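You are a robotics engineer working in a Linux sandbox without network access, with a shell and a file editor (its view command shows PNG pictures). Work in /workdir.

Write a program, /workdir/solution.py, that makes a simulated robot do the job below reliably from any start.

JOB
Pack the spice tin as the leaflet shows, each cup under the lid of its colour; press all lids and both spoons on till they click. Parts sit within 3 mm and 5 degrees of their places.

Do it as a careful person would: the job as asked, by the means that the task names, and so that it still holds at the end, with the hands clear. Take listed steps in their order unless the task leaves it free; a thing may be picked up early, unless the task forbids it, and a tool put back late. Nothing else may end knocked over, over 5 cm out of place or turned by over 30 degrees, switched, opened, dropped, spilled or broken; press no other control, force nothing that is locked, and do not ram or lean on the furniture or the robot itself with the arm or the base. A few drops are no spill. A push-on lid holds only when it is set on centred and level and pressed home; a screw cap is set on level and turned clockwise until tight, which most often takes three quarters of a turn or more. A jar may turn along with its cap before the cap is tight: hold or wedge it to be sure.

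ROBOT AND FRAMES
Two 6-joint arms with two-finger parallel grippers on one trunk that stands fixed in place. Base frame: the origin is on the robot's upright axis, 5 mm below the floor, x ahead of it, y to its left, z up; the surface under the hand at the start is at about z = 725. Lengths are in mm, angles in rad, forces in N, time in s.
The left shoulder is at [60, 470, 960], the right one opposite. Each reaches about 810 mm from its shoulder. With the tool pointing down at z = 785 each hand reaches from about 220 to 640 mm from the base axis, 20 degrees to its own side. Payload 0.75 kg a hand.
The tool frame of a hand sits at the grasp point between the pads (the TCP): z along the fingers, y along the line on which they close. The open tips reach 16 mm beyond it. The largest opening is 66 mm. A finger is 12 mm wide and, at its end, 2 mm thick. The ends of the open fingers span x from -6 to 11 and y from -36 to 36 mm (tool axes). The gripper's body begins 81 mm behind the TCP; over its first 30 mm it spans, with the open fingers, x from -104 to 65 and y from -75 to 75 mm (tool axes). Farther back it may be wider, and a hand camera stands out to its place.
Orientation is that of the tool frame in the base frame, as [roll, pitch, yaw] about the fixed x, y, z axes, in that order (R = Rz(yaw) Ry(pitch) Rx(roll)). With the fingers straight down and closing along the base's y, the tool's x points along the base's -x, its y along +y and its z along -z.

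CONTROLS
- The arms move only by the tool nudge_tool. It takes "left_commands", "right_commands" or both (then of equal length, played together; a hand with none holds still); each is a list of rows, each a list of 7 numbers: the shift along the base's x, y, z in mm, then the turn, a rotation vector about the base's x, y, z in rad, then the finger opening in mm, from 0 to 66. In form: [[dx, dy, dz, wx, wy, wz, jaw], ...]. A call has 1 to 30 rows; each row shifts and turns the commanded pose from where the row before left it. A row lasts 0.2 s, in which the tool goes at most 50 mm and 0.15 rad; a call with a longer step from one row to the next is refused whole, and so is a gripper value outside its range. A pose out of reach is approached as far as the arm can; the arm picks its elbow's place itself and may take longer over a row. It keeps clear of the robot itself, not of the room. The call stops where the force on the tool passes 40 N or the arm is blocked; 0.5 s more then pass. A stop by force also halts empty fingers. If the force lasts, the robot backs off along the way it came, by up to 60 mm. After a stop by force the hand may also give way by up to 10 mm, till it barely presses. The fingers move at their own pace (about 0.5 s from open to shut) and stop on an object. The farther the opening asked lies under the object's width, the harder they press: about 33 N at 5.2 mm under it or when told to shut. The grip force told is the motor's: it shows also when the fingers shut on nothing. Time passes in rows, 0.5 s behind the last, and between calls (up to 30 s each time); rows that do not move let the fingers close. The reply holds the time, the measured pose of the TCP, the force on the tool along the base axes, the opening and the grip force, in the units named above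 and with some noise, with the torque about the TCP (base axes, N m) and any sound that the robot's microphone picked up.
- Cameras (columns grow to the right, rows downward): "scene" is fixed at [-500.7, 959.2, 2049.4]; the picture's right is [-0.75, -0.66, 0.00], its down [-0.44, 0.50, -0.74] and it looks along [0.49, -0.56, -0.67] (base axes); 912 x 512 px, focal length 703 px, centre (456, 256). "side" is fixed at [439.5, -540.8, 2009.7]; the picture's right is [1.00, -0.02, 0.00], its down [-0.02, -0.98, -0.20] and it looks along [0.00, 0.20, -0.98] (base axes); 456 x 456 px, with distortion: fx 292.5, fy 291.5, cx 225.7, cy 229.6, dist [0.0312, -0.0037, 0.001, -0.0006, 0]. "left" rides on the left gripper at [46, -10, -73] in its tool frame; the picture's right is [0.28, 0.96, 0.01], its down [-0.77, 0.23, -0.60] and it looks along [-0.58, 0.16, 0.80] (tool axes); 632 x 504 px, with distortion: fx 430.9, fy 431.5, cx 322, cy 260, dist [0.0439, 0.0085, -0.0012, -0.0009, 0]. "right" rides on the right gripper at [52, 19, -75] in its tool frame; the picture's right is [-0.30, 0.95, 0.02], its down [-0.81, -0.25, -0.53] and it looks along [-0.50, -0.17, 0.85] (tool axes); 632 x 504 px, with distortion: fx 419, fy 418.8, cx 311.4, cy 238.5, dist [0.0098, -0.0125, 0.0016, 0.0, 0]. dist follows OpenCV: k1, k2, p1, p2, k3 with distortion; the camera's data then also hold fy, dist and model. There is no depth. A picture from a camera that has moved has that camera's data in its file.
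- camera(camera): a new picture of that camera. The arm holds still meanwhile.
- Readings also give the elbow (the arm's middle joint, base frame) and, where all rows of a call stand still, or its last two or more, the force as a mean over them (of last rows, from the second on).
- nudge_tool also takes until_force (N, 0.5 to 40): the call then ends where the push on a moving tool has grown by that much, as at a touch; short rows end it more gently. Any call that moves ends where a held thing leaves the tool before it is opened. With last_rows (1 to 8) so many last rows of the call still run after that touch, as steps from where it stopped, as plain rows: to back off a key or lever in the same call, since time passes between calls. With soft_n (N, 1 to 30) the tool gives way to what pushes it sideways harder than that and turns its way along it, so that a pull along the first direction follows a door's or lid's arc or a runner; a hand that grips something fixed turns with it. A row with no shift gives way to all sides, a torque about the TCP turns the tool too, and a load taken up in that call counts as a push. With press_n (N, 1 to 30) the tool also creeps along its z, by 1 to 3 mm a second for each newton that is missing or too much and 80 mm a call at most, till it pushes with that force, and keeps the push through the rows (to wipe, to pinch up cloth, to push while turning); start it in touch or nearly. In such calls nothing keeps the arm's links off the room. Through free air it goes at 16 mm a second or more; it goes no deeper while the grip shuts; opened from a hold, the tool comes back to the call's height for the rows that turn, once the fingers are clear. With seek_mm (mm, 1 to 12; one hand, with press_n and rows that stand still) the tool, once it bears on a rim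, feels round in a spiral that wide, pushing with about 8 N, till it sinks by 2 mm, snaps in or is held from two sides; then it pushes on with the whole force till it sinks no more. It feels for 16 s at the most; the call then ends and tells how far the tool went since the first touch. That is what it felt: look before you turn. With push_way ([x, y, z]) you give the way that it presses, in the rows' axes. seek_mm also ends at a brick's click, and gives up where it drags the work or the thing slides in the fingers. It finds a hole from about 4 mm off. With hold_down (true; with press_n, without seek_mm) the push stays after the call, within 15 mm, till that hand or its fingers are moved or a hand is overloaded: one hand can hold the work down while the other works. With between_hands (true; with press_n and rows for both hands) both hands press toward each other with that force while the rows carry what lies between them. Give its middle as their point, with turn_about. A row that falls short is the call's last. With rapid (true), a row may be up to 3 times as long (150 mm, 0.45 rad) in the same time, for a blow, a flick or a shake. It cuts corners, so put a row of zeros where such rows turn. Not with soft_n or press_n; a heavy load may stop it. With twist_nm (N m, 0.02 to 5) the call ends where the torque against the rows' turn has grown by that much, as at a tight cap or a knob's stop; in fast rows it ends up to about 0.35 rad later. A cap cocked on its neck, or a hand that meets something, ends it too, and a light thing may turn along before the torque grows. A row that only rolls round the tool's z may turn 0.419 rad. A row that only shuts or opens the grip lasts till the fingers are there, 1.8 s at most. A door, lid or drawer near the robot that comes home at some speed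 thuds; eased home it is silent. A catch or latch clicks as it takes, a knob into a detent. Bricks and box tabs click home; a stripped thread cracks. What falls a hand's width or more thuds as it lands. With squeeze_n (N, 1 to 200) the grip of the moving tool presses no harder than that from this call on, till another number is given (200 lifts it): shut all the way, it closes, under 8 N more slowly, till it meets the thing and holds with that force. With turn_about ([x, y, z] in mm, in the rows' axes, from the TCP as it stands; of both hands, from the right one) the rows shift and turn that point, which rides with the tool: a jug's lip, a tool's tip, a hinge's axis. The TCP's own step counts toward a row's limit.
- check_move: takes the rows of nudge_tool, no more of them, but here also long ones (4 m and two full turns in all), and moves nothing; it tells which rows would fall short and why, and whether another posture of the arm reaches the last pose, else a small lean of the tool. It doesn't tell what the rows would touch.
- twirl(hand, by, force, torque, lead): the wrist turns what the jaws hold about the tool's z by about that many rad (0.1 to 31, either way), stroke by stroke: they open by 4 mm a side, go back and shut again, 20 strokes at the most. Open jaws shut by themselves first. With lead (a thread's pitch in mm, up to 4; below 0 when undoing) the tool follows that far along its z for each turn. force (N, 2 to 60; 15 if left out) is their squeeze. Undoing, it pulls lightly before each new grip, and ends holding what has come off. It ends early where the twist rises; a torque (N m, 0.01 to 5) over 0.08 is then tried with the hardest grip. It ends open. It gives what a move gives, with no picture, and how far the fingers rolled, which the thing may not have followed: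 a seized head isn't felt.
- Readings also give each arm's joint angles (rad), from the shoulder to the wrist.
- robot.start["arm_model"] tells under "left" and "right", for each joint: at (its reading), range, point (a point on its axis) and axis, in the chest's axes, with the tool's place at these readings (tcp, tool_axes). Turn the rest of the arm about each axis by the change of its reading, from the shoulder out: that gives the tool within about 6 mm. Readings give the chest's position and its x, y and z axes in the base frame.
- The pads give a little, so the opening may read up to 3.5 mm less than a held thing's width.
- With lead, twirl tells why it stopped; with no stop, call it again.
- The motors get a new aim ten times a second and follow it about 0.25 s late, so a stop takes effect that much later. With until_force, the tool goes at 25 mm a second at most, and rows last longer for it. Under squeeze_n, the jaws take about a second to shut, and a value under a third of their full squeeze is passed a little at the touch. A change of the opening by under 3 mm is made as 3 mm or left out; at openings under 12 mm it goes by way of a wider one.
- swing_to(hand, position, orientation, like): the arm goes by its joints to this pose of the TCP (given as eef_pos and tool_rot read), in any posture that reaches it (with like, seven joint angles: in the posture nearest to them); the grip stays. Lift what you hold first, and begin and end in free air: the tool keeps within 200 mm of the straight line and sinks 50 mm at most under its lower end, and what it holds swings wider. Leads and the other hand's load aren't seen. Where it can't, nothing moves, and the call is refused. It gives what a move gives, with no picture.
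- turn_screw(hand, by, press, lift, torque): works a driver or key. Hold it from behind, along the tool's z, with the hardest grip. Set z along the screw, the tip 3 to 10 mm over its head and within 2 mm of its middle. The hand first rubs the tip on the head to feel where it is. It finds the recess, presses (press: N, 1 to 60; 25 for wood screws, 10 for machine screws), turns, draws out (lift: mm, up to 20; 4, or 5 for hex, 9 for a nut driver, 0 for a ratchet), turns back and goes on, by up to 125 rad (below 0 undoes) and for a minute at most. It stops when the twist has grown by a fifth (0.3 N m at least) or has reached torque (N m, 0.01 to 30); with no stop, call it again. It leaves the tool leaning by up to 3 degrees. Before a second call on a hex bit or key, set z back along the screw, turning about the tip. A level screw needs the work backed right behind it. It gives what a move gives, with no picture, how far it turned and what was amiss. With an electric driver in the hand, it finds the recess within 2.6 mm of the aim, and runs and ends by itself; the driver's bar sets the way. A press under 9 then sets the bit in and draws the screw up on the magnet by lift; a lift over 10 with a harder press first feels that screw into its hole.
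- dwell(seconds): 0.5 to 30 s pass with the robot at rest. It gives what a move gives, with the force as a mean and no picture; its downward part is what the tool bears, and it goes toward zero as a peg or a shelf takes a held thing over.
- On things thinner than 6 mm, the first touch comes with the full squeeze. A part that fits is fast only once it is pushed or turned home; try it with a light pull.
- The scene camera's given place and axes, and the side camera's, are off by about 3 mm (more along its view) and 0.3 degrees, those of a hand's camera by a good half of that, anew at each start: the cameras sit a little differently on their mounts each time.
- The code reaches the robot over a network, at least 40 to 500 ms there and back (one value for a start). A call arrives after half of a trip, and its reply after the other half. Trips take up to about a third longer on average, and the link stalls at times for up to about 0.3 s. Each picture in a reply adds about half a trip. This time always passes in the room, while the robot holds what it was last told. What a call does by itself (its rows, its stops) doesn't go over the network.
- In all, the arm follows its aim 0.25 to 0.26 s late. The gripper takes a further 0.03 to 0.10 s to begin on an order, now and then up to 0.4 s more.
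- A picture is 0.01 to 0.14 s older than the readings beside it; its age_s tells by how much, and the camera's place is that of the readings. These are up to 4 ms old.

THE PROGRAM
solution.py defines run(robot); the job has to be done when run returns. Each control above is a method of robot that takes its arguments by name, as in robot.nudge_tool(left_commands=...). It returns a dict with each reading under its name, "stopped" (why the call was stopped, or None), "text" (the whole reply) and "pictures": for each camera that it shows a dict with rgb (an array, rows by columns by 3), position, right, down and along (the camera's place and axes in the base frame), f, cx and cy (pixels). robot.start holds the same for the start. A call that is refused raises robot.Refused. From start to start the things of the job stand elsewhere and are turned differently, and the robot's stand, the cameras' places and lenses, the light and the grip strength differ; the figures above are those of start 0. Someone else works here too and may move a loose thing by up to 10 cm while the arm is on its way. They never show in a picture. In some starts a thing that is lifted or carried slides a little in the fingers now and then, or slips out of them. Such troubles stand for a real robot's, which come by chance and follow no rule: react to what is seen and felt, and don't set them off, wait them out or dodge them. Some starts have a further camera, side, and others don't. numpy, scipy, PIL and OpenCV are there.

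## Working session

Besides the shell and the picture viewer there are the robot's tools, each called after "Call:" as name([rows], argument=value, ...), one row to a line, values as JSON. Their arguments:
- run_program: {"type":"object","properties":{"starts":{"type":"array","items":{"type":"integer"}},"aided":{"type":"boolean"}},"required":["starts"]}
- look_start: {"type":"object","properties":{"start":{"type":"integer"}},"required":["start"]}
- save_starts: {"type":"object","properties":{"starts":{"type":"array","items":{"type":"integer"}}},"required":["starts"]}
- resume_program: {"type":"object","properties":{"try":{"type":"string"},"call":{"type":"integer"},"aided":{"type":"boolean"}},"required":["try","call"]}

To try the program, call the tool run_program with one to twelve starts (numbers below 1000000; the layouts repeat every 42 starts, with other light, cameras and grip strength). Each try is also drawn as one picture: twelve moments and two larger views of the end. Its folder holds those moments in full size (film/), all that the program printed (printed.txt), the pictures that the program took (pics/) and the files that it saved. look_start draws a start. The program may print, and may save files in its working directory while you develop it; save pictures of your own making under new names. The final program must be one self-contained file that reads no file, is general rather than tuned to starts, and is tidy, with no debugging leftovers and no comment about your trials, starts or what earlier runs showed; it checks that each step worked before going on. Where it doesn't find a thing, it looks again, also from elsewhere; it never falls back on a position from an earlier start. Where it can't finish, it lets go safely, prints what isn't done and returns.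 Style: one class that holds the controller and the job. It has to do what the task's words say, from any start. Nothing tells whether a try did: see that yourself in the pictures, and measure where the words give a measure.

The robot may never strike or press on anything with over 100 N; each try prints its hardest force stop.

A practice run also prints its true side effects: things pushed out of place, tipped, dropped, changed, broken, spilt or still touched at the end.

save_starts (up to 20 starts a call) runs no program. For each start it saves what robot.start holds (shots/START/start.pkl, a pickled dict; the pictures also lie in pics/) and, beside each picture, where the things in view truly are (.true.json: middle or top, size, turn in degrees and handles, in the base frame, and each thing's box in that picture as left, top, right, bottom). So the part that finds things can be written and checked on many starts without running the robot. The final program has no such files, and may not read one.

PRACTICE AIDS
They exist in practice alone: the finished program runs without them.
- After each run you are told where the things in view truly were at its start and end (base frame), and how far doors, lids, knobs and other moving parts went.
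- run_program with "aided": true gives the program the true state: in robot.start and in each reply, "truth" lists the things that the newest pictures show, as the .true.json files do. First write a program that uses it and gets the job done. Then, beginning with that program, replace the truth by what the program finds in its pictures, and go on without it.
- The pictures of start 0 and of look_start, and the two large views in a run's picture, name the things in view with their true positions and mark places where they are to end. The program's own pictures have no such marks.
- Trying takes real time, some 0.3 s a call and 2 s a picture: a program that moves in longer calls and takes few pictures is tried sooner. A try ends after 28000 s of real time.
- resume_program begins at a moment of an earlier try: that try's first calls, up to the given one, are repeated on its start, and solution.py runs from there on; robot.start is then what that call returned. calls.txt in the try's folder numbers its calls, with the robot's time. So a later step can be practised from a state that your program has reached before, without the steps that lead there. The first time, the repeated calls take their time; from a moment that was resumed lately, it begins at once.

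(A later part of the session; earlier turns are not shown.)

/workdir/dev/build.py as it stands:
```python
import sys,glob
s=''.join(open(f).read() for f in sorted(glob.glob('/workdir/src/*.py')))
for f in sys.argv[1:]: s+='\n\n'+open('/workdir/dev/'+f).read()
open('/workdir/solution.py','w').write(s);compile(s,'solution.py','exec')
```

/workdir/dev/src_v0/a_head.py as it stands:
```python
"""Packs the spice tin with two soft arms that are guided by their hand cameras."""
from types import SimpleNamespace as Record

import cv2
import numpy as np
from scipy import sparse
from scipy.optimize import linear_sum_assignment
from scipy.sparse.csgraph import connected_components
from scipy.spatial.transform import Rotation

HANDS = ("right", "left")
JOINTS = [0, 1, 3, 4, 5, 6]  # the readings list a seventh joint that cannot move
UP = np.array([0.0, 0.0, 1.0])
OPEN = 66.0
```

```bash
cd /workdir && cat dev/x_id.py dev/x_fric.py dev/plot.py | cut -c1-220; for d in runs/0*; do echo -n "$(basename $d):$(ls $d | grep -vE '^(fit_|view_|state_|film|pics|calls|printed|solution|trace)' | tr '\n' ',') "; done
```

```text
from scipy.optimize import lsq_linear
def run(robot):
    P=Dev(Spy(robot));P.table=720;L=[];rng=np.random.default_rng(0)
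    for a in P.arms: P.park(a);P.synchronise(a)
    x=P.robot.T['round spice tin']['centre'][0]
    a,h,r,lean,sw=(P.left,-.9,600,.3,0) if abs(x-346)<3 else (P.right,.9,450,0.1,1.) if abs(x-425)<3 else (P.right,.9,540,0.1,-1.5)
    R=tool_axes(h+sw,lean);pt=np.array([3,0,28.]);G=a.shoulder*[1,1,0]+r*way(h)+UP*860
    om=(way(h+np.pi/2)+way(h)*(1 if sw>=0 else -1))*.007
    def Jp(): J=a.J.copy();J[:3]+=np.cross(J[3:].T,a.axes@pt).T;return J
    P.travel(a,G+UP*40-R@pt,R)
    for rep in range(6):
      for mode in 'ABC':
        g=G+np.r_[rng.normal(size=2)*4,0]
        R0,R1=(turn(-om*6)@R,turn(-om*3.5)@R) if mode=='C' else (R,R)
        P.move(a,(g+UP*35-R0@pt,R0,20),(g+UP*15-R1@pt,R1,6))
        for k in range(6):
            if k:
                t=g+UP*(15-3*k);J=Jp();miss=np.r_[t-a.p-a.axes@pt,turn_of(R@a.axes.T)];w=np.array([1,1,.5,15,15,15]);lo,hi=np.full(6,-1.),np.full(6,1.)
                if mode=='B': lo[1]=.001
                if mode=='C':
                    n=np.linalg.solve(J,np.r_[0,0,0,om]);m=np.array([.0015,.002,.005,.004,.006,0])*np.sign(n);m=np.where(abs(n)>abs(m),m,n);lo[n>0]=m[n>0];hi[n<0]=m[n<0];lo[5],hi[5]=-1,1
                s=lsq_linear(J*w[:,None],miss*w,bounds=(lo,hi),method='bvls').x
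                P.follow(a,[a.q+s/2,a.q+s])
            e=a.p+a.axes@pt-g-UP*(15-3*k);L.append((mode,k,[e@way(h),e@way(h+np.pi/2),e[2],norm(turn_of(R@a.axes.T))*1e3,a.force@way(h),a.force[2]]))
    for m in 'ABC':
        for ks in ((0,),(1,),(2,3,4,5)):
            D=np.array([e[2] for e in L if e[0]==m and e[1] in ks]);print(m,ks,'mean',' '.join('%.2f'%x for x in D.mean(0)),'| sd',' '.join('%.2f'%x for x in D.std(0)),'| max',' '.join('%.2f'%x for x in abs(D).max(0)))
import pickle
def run(robot):
    P=Packer(robot);P.read(robot.start);log=[];rng=np.random.default_rng(1)
    def mv(a,*legs,**k):
        ok=P.move(a,*legs,**k)
        if not ok or norm(a.p-legs[-1][0])>25 or norm(turn_of(a.axes@legs[-1][1].T))>.2: raise Trouble(str((ok,a.hand,a.p,legs[-1][0],a.q)))
    try:
      for a,s in zip(P.arms,(1,-1)):
        mv(a,(a.p*[1,1,0]+[-40,0,1080],a.axes,45),(a.shoulder+300*way(s*.45)+UP*120,tool_axes(s*.45,0),45));P.synchronise(a)
      for a,s in zip(P.arms,(1,-1)):
        for r,lean in ((250,0),(350,0),(450,0),(520,0),(560,0),(580,0),(620,.3),(640,.3),(660,.6),(700,.6),(515,.6),(400,.6),(300,.6)):
            h=s*rng.uniform(.75,.95);p=a.shoulder*[1,1,0]+r*way(h)+UP*865;R=tool_axes(h+(rng.uniform(-1,1) if lean==0 else 0),lean)
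            def note(tag,t): log.append((a.hand,r,lean,tag,a.p-t,turn_of(a.axes@R.T),a.aim-a.q,a.sense.copy(),a.q,a.J,a.force))
            mv(a,(p+UP*30,R,45),(p,R,10),rest=2);note('arr',p)
            for i in range(2): mv(a,(p-UP*3*(i+1),R,5));note('c%d'%i,p-UP*3*(i+1))
            mv(a,(p-UP*36,R,6));note('down',p-UP*36)
            for i in range(2): mv(a,(p-UP*(33-3*i),R,5));note('u%d'%i,p-UP*(33-3*i))
            mv(a,(p,R,6));note('up',p)
        mv(a,(a.p*[1,1,0]+UP*1000,a.axes,45),(a.shoulder+300*way(s*.45)+UP*120,tool_axes(s*.45,0),45))
    except Trouble as e: print('ABORT',e)
    pickle.dump(log,open('log.pkl','wb'));print(len(log),np.max([norm(e[4]) for e in log]))
import numpy as np,cv2
COL=[(200,0,0),(0,0,220),(0,150,0),(200,0,200),(0,150,200),(0,0,0),(200,150,0)]
def panel(series,title='',w=300,h=220,line=True):
    im=np.full((h,w,3),255,np.uint8)
    X=np.concatenate([np.asarray(s[0],float) for s in series]);Y=np.concatenate([np.asarray(s[1],float) for s in series])
    x0,x1,y0,y1=np.nanmin(X),np.nanmax(X)+1e-9,np.nanmin(Y),np.nanmax(Y)+1e-9
    f=lambda x,y:(int(40+(x-x0)/(x1-x0)*(w-50)),int(h-20-(y-y0)/(y1-y0)*(h-40)))
    cv2.rectangle(im,f(x0,y0),f(x1,y1),(180,180,180))
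    if y0<0<y1: cv2.line(im,f(x0,0),f(x1,0),(200,200,200))
    if x0<0<x1: cv2.line(im,f(0,y0),f(0,y1),(200,200,200))
    for s,c in zip(series,COL*9):
        P=[f(x,y) for x,y in zip(*s) if np.isfinite(y)]
        for p in P: cv2.circle(im,p,2 if len(P)<300 else 1,c,-1)
        if line: cv2.polylines(im,[np.array(P)],False,c)
    for t,p in (('%.3g'%y1,(0,25)),('%.3g'%y0,(0,h-20)),('%.3g'%x0,(35,h-5)),('%.3g'%x1,(w-45,h-5)),(title,(50,12))): cv2.putText(im,t,p,0,0.38,(0,0,0),1,cv2.LINE_AA)
    return im
def grid(ims,cols,fn='/workdir/v/a.png',rgb=False):
    h=max(m.shape[0] for m in ims);w=max(m.shape[1] for m in ims)
    ims=[cv2.copyMakeBorder(m,0,h-m.shape[0],0,w-m.shape[1],cv2.BORDER_CONSTANT) for m in ims]
    ims=list(ims)+[ims[0]*0]*(-len(ims)%cols)
    g=np.vstack([np.hstack(ims[i:i+cols]) for i in range(0,len(ims),cols)])
    cv2.imwrite(fn,g[...,::-1] if rgb else g)
003_start4: 004_start0:log.pkl, 005_start0:log.pkl, 006_start0:log.pkl, 006_start12:log.pkl, 006_start5:log.pkl, 007_start0:log.pkl, 009_start0:log.pkl, 010_start0:log.pkl, 011_start0:log.pkl, 012_start0:log.pkl, 012_start12:log.pkl, 012_start9:log.pkl, 013_start0:log.pkl, 014_start11:log.pkl, 014_start2:log.pkl, 014_start24:log.pkl, 014_start27:log.pkl, 014_start30:log.pkl, 014_start9:log.pkl, 015_start11: 016_start35: 017_start35: 018_start35: 019_start35:log.pkl, 020_start35:log.pkl, 021_start0: 021_start2: 021_start35: 022_start35: 023_start35: 024_start35: 025_start35: 026_start35: 027_start35: 028_start35: 029_start10:views.pkl, 029_start11:views.pkl, 029_start12:views.pkl, 029_start19:views.pkl, 029_start23:views.pkl, 029_start24:views.pkl, 029_start25:views.pkl, 029_start28:views.pkl, 029_start36:views.pkl, 029_start38:views.pkl, 029_start8:views.pkl, 029_start9:views.pkl, 030_start24: 031_start24: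 032_start11:views.pkl, 032_start19:views.pkl, 032_start24:views.pkl, 032_start36:views.pkl, 033_start19: 
```

```bash
cd /workdir && cat runs/021_start0/printed.txt runs/021_start35/printed.txt | cut -c1-150; for r in 004 005 007 009 010 011 013; do echo == $r; tail -22 runs/${r}_start0/solution.py | cut -c1-170 | head -14; done 2>/dev/null | head -110
```

```text
A (0,) mean 0.82 -1.02 1.40 2.99 2.67 5.78 | sd 0.66 1.26 0.93 1.06 0.50 0.51 | max 1.78 2.83 2.57 4.14 3.40 6.50
A (1,) mean -0.13 -0.21 -0.55 4.04 2.40 5.88 | sd 0.44 0.60 0.47 0.82 0.79 0.75 | max 0.89 1.04 1.24 4.91 3.26 6.80
A (2, 3, 4, 5) mean -0.24 0.08 -0.15 3.93 -1.07 4.32 | sd 0.66 0.57 0.84 1.33 5.32 2.24 | max 1.38 1.56 1.85 6.75 15.57 7.00
B (0,) mean 0.44 -0.65 0.81 4.74 2.61 5.92 | sd 1.10 1.09 0.64 1.30 0.41 0.67 | max 1.94 2.31 1.89 6.32 3.19 6.60
B (1,) mean -0.33 0.29 -0.24 4.75 1.88 5.32 | sd 0.36 0.33 0.77 2.32 1.50 1.41 | max 1.04 0.75 1.39 8.61 3.60 6.60
B (2, 3, 4, 5) mean -0.11 0.05 -0.02 4.59 -1.59 4.04 | sd 0.73 0.50 1.25 2.29 5.89 2.19 | max 1.47 1.40 2.67 8.31 15.10 6.30
C (0,) mean -0.04 0.08 0.91 38.42 1.80 5.43 | sd 0.84 0.85 0.83 0.93 1.66 0.68 | max 1.43 1.29 1.87 39.50 2.78 6.50
C (1,) mean -0.75 0.35 -1.33 3.68 -14.91 -1.82 | sd 0.64 0.53 0.52 2.16 0.71 0.33 | max 1.70 1.22 1.83 7.83 15.69 2.30
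C (2, 3, 4, 5) mean 0.10 0.15 0.05 24.49 -13.68 -0.94 | sd 0.65 0.63 0.64 12.18 2.35 0.97 | max 1.70 1.54 1.28 43.70 16.13 2.40
A (0,) mean 0.61 0.31 -0.17 4.39 2.27 4.62 | sd 0.72 0.72 0.71 1.23 2.73 0.72 | max 1.87 1.34 1.13 6.48 4.45 6.00
A (1,) mean 0.06 0.21 0.05 5.12 5.36 3.27 | sd 0.65 0.41 1.56 1.70 10.81 2.23 | max 0.87 0.66 1.84 7.52 25.96 6.10
A (2, 3, 4, 5) mean -0.01 -0.02 0.06 4.57 0.43 3.87 | sd 0.59 0.61 1.20 2.25 7.39 1.92 | max 1.52 2.20 3.05 9.74 25.77 5.90
B (0,) mean -0.27 -0.24 0.51 5.04 2.59 5.60 | sd 0.88 0.82 0.76 1.98 0.77 0.44 | max 1.52 1.40 1.85 8.77 3.39 6.30
B (1,) mean -0.32 0.09 -1.54 5.32 -5.50 2.82 | sd 0.71 0.78 1.95 1.46 12.00 3.02 | max 1.72 1.50 5.60 7.84 22.46 5.80
B (2, 3, 4, 5) mean -0.12 0.02 -0.03 5.24 -2.29 3.42 | sd 0.74 0.78 1.63 2.38 9.29 2.56 | max 1.42 1.90 3.37 10.02 21.57 6.50
C (0,) mean -0.12 0.23 0.59 36.27 -5.82 2.77 | sd 0.92 0.44 1.14 2.18 4.85 1.55 | max 1.79 0.94 2.77 40.92 12.09 5.70
C (1,) mean -0.80 0.30 -0.34 4.65 -21.76 -1.28 | sd 0.63 0.50 0.67 1.68 0.31 0.43 | max 1.62 0.86 1.32 6.78 22.15 1.90
C (2, 3, 4, 5) mean -0.12 -0.11 0.04 21.50 -19.82 -0.82 | sd 0.50 0.33 0.85 8.93 5.06 1.57 | max 1.18 0.61 2.26 35.16 23.29 5.10
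== 004
    for i in range(6): mv('right',[1,0,0])
    for i in range(8): mv('right',[-1,0,0])
    for i in range(6): mv('right',[0,0,2])
    for i in range(6): mv('right',[0,0,-2])
    q=call('check_move',right_commands=[[400,0,0,0,0,0,66]]);print(q)
    def goto(h,p,jaw=66):
        mv(h,np.array(p)-np.array(r[h+'_eef_pos']),jaw=jaw)
        q=call('camera',camera=h); print([t['name'] for t in q.get('truth',[])])
    c=lambda n,z,dx=0,dy=0:[T[n]['centre'][0]+dx,T[n]['centre'][1]+dy,z]
    goto('right',c('mustard cup',930))
    goto('right',c('masala cup',850))
    goto('right',c('masala cup',805))
    goto('left',c('white cup lid',850))
    goto('left',c('brown cup lid',790))
== 005
        for i in range(1,n+1):
            q=s.K[h].ik(a+(p-a)*i/n,rv(w*i/n)@B,q)
            if q is None or (q<s.K[h].rng[:,0]).any() or (q>s.K[h].rng[:,1]).any(): print('no ik',h,p);return None
            qs.append(q)
        return s.path(h,qs+[q]*hold,**k)
    def cam(s,c): return s.call('camera',camera=c)['pictures'][c]
    def save(s): pickle.dump(s.log,open('log.pkl','wb'))
def run(robot):
    d=Dev(robot);h='right'
    try:
        for p,t in (([400,-300,860],0),([520,-40,860],0.45)):
            d.go(h,p,toolR(np.arctan2(p[1]+470,p[0]-60),t))
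            q0=d.qc[h].copy()
            seq=np.r_[np.arange(1,9),np.arange(7,-9,-1),np.arange(-7,1)]
== 007
    def save(s): pickle.dump(s.log,open('log.pkl','wb'))
def run(robot):
    d=Dev(robot);h='right'
    np.set_printoptions(precision=1,suppress=True,linewidth=200,floatmode='fixed')
    def rep(tag):
        p,R=d.pose(h);pc,Rc=d.K[h].fk(d.qc[h])
        print(tag,d.r['clock'],'dq',1e3*(d.q(h)-d.qc[h]),'dp',p-pc,'dr',1e3*vr(R@Rc.T),'F',d.r[h+'_ft_force'])
    try:
        A=np.array([430,-130,850.]);R=toolR(0.74)
        for k in range(6):
            d.go(h,A+[0,0,50],R,step=15);rep('up  ')
            d.go(h,A,R,step=6);rep('down')
        for k in range(6):
            d.go(h,[400,-380,900],toolR(0.1,0.2));rep('away')
== 009
    def cam(s,c): return s.call('camera',camera=c)['pictures'][c]
    def save(s): pickle.dump(s.log,open('log.pkl','wb'))
def look_at(d,h,eye,target,roll=0):
    pic=d.log[0][2]['pictures'][h];K=d.K[h]
    c=K.R0.T@(np.array(pic['position'])-K.p0)
    return c
def run(robot):
    d=Dev(robot)
    # leaflet
    d.go('right',[380,-450,1100],toolR(-0.5,0.3));d.go('right',[300,-560,1000],toolR(-0.7,0.75));d.cam('right')
    d.go('right',[280,-600,960],toolR(-0.6,0.9));d.cam('right')
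    d.go('right',[380,-450,1100],toolR(-0.5,0.3))
    # left camera looks level along -y at the right fingers
    d.go('left',[330,200,1080],toolR(-0.9,0.8));d.go('left',[330,-40,1060],toolR(-1.57,1.3))
== 010
        for i in range(1,n+1):
            q=s.K[h].ik(a+(p-a)*i/n,rv(w*i/n)@B,q)
            if q is None or (q<s.K[h].rng[:,0]).any() or (q>s.K[h].rng[:,1]).any(): print('no ik',h,p);return None
            qs.append(q)
        return s.path(h,qs+[q]*hold,**k)
    def cam(s,c): return s.call('camera',camera=c)['pictures'][c]
    def save(s): pickle.dump(s.log,open('log.pkl','wb'))
def run(robot):
    d=Dev(robot)
    d.go('right',[330,-220,1060],toolR(0.8,0))
    d.go('left',[330,200,1080],toolR(-0.9,0.8));d.go('left',[330,-30,1030],toolR(-1.57,1.15))
    for hd in (0,0.8,1.57,2.4,3.14):
        d.go('right',[330,-190,1010],toolR(hd,0));d.cam('left')
    d.jaw['right']=0
== 011
    r=d.call('swing_to',hand=h,position=p.tolist(),orientation=Rot.from_matrix(R).as_euler('xyz').tolist());d.qc[h]=K.ik(p,R,d.qc[h]);show('swing')
    d.call('dwell',seconds=2);show('dwell')
    d.jaw[h]=0
    for s in (1,-1,1,-1):
        q0=d.qc[h].copy();d.path(h,[q0+s*i*.01 for i in (1,2,3,4,5,6,7,8,9,10,10)]);show('j')
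    for x in (600,630,645,655,660,663):
        d.go(h,[60+(x-60)*np.cos(.7),-470+(x-60)*np.sin(.7),960],toolR(.7,np.pi/2*0)) if 0 else d.go(h,np.array([60,-470,1000])+(x-60-2+200)*np.array([np.cos(.7),np.sin(.
    d.go(h,[400,-250,950],R)
    d.go(h,[325,-260,800],R)
    for z in (760,745,735,725,715,705,695,685,675,665):
        d.go(h,[325,-260,z],R,step=5);show('down')
        if d.r['stopped']: print(d.r['text']);break
    d.path(h,[d.qc[h]]*3);show('still')
    d.go(h,[325,-260,800],R,step=20);show('up')
== 013

import pickle
def run(robot):
    P=Packer(robot);P.read(robot.start);log=[];rng=np.random.default_rng(1)
    def mv(a,*legs,**k):
        ok=P.move(a,*legs,**k)
        if not ok or norm(a.p-legs[-1][0])>25 or norm(turn_of(a.axes@legs[-1][1].T))>.2: raise Trouble(str((ok,a.hand,a.p,legs[-1][0],a.q)))
    try:
      for a,s in zip(P.arms,(1,-1)):
        mv(a,(a.p*[1,1,0]+[-40,0,1080],a.axes,45),(a.shoulder+300*way(s*.45)+UP*120,tool_axes(s*.45,0),45));P.synchronise(a)
      for a,s in zip(P.arms,(1,-1)):
        for r,lean in ((250,0),(350,0),(450,0),(520,0),(560,0),(580,0),(620,.3),(640,.3),(660,.6),(700,.6),(515,.6),(400,.6),(300,.6)):
            h=s*rng.uniform(.75,.95);p=a.shoulder*[1,1,0]+r*way(h)+UP*865;R=tool_axes(h+(rng.uniform(-1,1) if lean==0 else 0),lean)
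            def note(tag,t): log.append((a.hand,r,lean,tag,a.p-t,turn_of(a.axes@R.T),a.aim-a.q,a.sense.copy(),a.q,a.J,a.force))
```

```bash
cd /workdir && cut -c1-130 runs/007_start0/printed.txt | sed 's/  */ /g' | head -50; tail -8 runs/005_start0/solution.py; tail -9 runs/007_start0/solution.py
```

```text
up 3.2 dq [ -1.3 -14.3 13.1 17.0 5.9 -4.6] dp [-4.6 -0.3 3.6] dr [10.3 14.8 -1.4] F [-3.5, -2.8, 2.7]
down 5.8 dq [ -5.3 -15.3 9.1 17.0 4.9 -9.6] dp [-2.2 -0.4 4.6] dr [11.5 10.5 -1.4] F [3.0, 2.5, 6.1]
up 7.3 dq [-5.3 27.7 16.1 17.0 -3.1 -9.6] dp [ -5.4 -3.1 -18.5] dr [-15.3 42.9 -0.8] F [-0.8, -0.6, -8.7]
down 9.9 dq [ -5.3 -13.3 4.1 17.0 8.9 -11.6] dp [-1.4 -0.6 5.3] dr [11.5 10.5 -1.4] F [2.5, 2.7, 5.2]
up 11.4 dq [ -5.3 27.7 15.1 17.0 -1.1 -11.6] dp [ -4.8 -3.5 -18.4] dr [-15.3 42.9 -0.8] F [-0.8, -0.3, -7.9]
down 14.0 dq [ -5.3 -13.3 7.1 17.0 4.9 -11.6] dp [-1.8 -1.1 4.2] dr [11.5 10.5 -1.4] F [0.6, 1.5, 5.8]
up 15.6 dq [ -5.3 32.7 11.1 17.0 -1.1 -11.6] dp [ -4.0 -3.0 -19.5] dr [-15.3 42.9 -0.8] F [1.1, 0.2, -8.5]
down 18.1 dq [ -5.3 -13.3 7.1 17.0 8.9 -11.6] dp [-2.0 -1.0 4.7] dr [10.2 12.0 -1.4] F [0.4, -0.3, 4.8]
up 19.7 dq [ -5.3 29.7 16.1 17.0 -4.1 -11.6] dp [ -4.7 -3.3 -20.0] dr [-15.3 42.9 0.2] F [0.1, -0.9, -7.6]
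down 22.3 dq [ -5.3 -11.3 6.1 17.0 4.9 -11.6] dp [-1.5 -0.7 4.2] dr [12.3 11.2 -1.4] F [2.5, 2.7, 6.5]
up 23.8 dq [ -5.3 25.7 22.1 17.0 -6.1 -11.6] dp [ -5.4 -4.0 -18.5] dr [-14.0 41.4 -0.8] F [-0.6, -0.8, -7.6]
down 26.4 dq [ -5.3 -8.3 4.1 17.0 2.9 -11.6] dp [-1.0 -0.1 2.8] dr [12.9 9.0 -1.4] F [1.3, 3.3, 4.7]
away 28.9 dq [-15.1 10.5 -4.7 25.3 9.3 -38.4] dp [-0.3 -1.9 -2.9] dr [ 8.5 19.0 8.6] F [11.4, 4.5, -1.7]
back 31.5 dq [-13.3 -11.3 8.1 16.0 8.9 -12.6] dp [ 0.4 -4.9 3.6] dr [ 8.2 14.2 -3.4] F [-12.5, -13.5, -2.3]
down 34.1 dq [-10.3 -13.3 13.1 16.0 -0.1 -14.6] dp [-0.8 -3.2 3.0] dr [11.5 10.5 -1.4] F [2.6, 2.3, 5.8]
away 36.6 dq [ 3.9 5.5 6.3 19.3 6.3 -15.4] dp [-4.2 3.2 -3.8] dr [ 8.5 19.0 8.6] F [12.0, 4.0, -2.0]
back 39.2 dq [ -6.3 -12.3 18.1 14.0 -6.1 -7.6] dp [-1.8 -2.1 1.4] dr [11.4 7.7 -3.4] F [-13.8, -12.9, -2.3]
down 41.7 dq [ -6.3 -16.3 13.1 16.0 -2.1 -11.6] dp [-1.2 -1.4 4.3] dr [15.5 4.7 -0.4] F [2.3, 2.1, 5.9]
away 44.3 dq [ 1.9 10.5 7.3 25.3 2.3 -17.4] dp [-4.5 2.9 -5.8] dr [11.1 23.2 4.1] F [12.7, 4.5, -1.3]
back 46.9 dq [-10.3 -12.3 22.1 16.0 -8.1 -5.6] dp [-1.0 -4.0 0.2] dr [11.6 10.5 -8.4] F [-14.1, -12.8, -2.8]
down 49.4 dq [-8.3 -9.3 6.1 17.0 -0.1 -7.6] dp [ 0.4 -1.8 3.3] dr [14.2 7.5 -8.4] F [3.4, 1.8, 5.2]
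away 52.0 dq [-12.1 12.5 -11.7 30.3 20.3 -36.4] dp [-0.7 0.2 -2.1] dr [11.8 25.3 7.3] F [12.2, 5.6, -1.3]
back 54.6 dq [ -8.3 -12.3 27.1 16.0 -15.1 -4.6] dp [-1.6 -3.3 -1.8] dr [11.4 7.6 -8.4] F [-13.5, -12.5, -2.5]
down 57.1 dq [ -8.3 -16.3 18.1 16.0 -7.1 -5.6] dp [-1.1 -2.4 2.9] dr [13.4 5.4 -8.4] F [2.2, 2.0, 5.4]
away 59.7 dq [ -5.1 10.5 -4.7 28.3 15.3 -29.4] dp [-2.3 1.8 -3.2] dr [10.8 25.2 7.1] F [12.1, 4.6, -1.5]
back 62.2 dq [-13.3 -12.3 29.1 16.0 -15.1 -11.6] dp [-0.6 -5.5 -2.2] dr [10.2 12.0 -7.4] F [-13.8, -12.3, -2.3]
down 64.8 dq [ -8.3 -13.3 13.1 17.0 -4.1 -11.6] dp [-1.0 -1.7 2.4] dr [13.6 8.3 -3.4] F [1.9, 2.4, 5.1]
away 67.4 dq [ -8.1 3.5 6.3 25.3 11.3 -27.4] dp [-4.2 -0.7 -3.6] dr [ 8.9 25.0 3.8] F [13.0, 4.5, -1.5]
back 70.0 dq [-10.3 -11.3 25.1 16.0 -15.1 -5.6] dp [-0.7 -3.9 -1.9] dr [ 11.6 10.5 -10.4] F [-13.0, -12.8, -1.3]
down 72.5 dq [ -8.3 -11.3 13.1 17.0 -2.1 -9.6] dp [-0.7 -2.4 2.4] dr [12.9 9.0 -6.4] F [-1.5, -2.4, 3.2]
hold 74.1 dq [ -8.3 -11.3 13.1 17.0 -2.1 -9.6] dp [-0.7 -2.4 2.3] dr [12.9 9.0 -6.4] F [-2.5, -2.4, 4.1]
hold 75.6 dq [ -8.3 -11.3 13.1 17.0 -2.1 -9.6] dp [-0.7 -2.4 2.3] dr [12.9 9.0 -6.4] F [-1.8, -3.4, 4.1]
hold 77.2 dq [ -8.3 -11.3 13.1 17.0 -2.1 -9.6] dp [-0.7 -2.4 2.3] dr [12.9 9.0 -6.4] F [-2.4, -2.5, 3.4]
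hold 78.7 dq [ -8.3 -11.3 13.1 17.0 -2.1 -9.6] dp [-0.7 -2.4 2.3] dr [12.9 9.0 -6.4] F [-1.9, -3.2, 4.4]
up 80.3 dq [-6.3 29.7 16.1 17.0 -6.1 -9.6] dp [ -3.7 -3.7 -19.2] dr [-14.0 38.6 -3.7] F [0.6, -1.6, -8.2]
step 81.0 dq [-6.3 27.7 12.7 17.0 -0.7 -9.6] dp [ -3.7 -3.7 -17.1] dr [-14.0 38.6 -3.7] F [6.6, 5.8, -4.1]
step 81.8 dq [-6.3 25.7 9.3 17.0 0.8 -9.6] dp [ -3.2 -3.3 -15.1] dr [-12.0 36.4 -3.7] F [11.4, 9.6, -2.0]
step 82.5 dq [-6.3 23.6 7.9 17.0 -0.8 -9.6] dp [ -2.7 -2.8 -13.8] dr [-10.0 34.2 -3.7] F [13.2, 13.1, -0.3]
step 83.3 dq [-6.3 21.5 4.7 17.0 3.5 -9.6] dp [ -2.4 -2.5 -11.8] dr [-7.3 31.2 -3.6] F [11.0, 9.0, -0.1]
step 84.0 dq [-6.3 17.4 5.4 17.0 2.9 -9.6] dp [ -2.2 -2.2 -10.9] dr [-6.6 30.5 -3.6] F [13.1, 11.8, 0.2]
step 84.8 dq [-6.3 15.2 10.3 17.0 0.2 -9.6] dp [ -2.7 -2.9 -10.9] dr [-4.6 28.2 -3.6] F [12.6, 12.2, 0.4]
step 85.6 dq [-6.3 13.0 7.2 17.0 1.6 -9.6] dp [-2.4 -2.6 -9.2] dr [-3.9 27.5 -3.6] F [6.5, 5.8, 0.0]
step 86.3 dq [-6.3 10.8 6.1 17.0 1.9 -9.6] dp [-1.9 -2.1 -7.6] dr [-1.3 24.5 -3.6] F [8.0, 7.6, 1.5]
step 87.1 dq [-6.3 8.5 3.1 17.0 3.1 -9.6] dp [-1.6 -1.8 -5.6] dr [ 0.8 22.3 -3.5] F [7.2, 7.0, 2.1]
step 87.8 dq [-6.3 6.2 5.1 17.0 1.4 -9.6] dp [-1.6 -1.9 -5.2] dr [ 2.1 20.8 -3.5] F [8.6, 7.6, 3.0]
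step 88.6 dq [-6.3 3.8 6.2 17.0 3.6 -9.6] dp [-1.7 -2.1 -4.2] dr [ 3.5 19.4 -3.5] F [8.1, 7.1, 2.5]
step 89.3 dq [-6.3 1.5 10.4 17.0 -0.1 -9.6] dp [-2.1 -2.7 -3.9] dr [ 3.5 19.4 -3.5] F [5.2, 3.9, 2.0]
step 90.1 dq [-6.3 -0.9 8.6 17.0 0.0 -9.6] dp [-1.7 -2.1 -2.5] dr [ 5.5 17.2 -3.5] F [6.6, 5.2, 3.5]
step 90.8 dq [-6.3 -3.4 11.9 17.0 0.2 -9.6] dp [-2.1 -2.5 -1.8] dr [ 5.5 17.2 -3.5] F [6.9, 6.6, 4.2]
step 91.6 dq [-6.3 -5.9 16.2 17.0 -1.6 -9.6] dp [-2.6 -2.6 -1.7] dr [ 6.8 15.7 -3.5] F [6.8, 5.0, 3.0]
            for j in range(6):
                for k in seq:
                    q=q0.copy();q[j]+=k*(0.003 if j<3 else 0.005);d.path(h,[q,q])
            rng=np.random.default_rng(0)
            for k in range(40):
                q=q0+rng.normal(size=6)*0.012;d.path(h,[(q+d.qc[h])/2,q,q])
                if k%8==0: d.call('dwell',seconds=2)
    finally: d.save()
            d.go(h,[400,-380,900],toolR(0.1,0.2));rep('away')
            d.go(h,A+[0,0,50],R);rep('back')
            d.go(h,A,R,step=6);rep('down')
        for k in range(4):
            d.path(h,[d.qc[h]]*5);rep('hold')
        d.go(h,A+[0,0,50],R,step=15);rep('up  ')
        for k in range(25):
            d.go(h,A+[0,0,48-2*k],R,step=6,hold=0);rep('step')
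    finally: d.save()
```

```bash
cd /workdir && ls && wc -l src/* dev/* && cat dev/build.py && cat src/a_head.py src/b_geom.py
```

```text
dev
pics
runs
shots
solution.py
src
start0
v
     34 src/a_head.py
    230 src/b_geom.py
    104 src/c_calib.py
    179 src/d_vision.py
     68 src/e_parts.py
    120 src/g_control.py
    153 src/h_see.py
    137 src/i_plan.py
    213 src/j_skills.py
    109 src/k_job.py
     16 dev/a_fric.py
     64 dev/ba0.py
      4 dev/build.py
      7 dev/ed.py
     21 dev/fing.py
     14 dev/fing2.py
     20 dev/fing3.py
     48 dev/fit0.py
     16 dev/kp.py
     67 dev/lib0.py
     31 dev/mock.py
     82 dev/off.py
     22 dev/plot.py
      0 dev/src_v0
     16 dev/t1.py
     43 dev/t2.py
     26 dev/t3.py
     30 dev/t4.py
     11 dev/t5.py
     29 dev/t6.py
     40 dev/tomo.py
     20 dev/top.py
     17 dev/x_chk.py
     13 dev/x_cups.py
     73 dev/x_dev.py
     21 dev/x_fric.py
     20 dev/x_glass.py
     27 dev/x_id.py
     18 dev/x_in.py
      9 dev/x_job.py
     28 dev/x_lid.py
     43 dev/x_log.py
     22 dev/x_spoon.py
     30 dev/x_surv.py
     13 dev/x_surv2.py
     14 dev/x_t.py
   2322 totalwc: dev/src_v0: Is a directory
```

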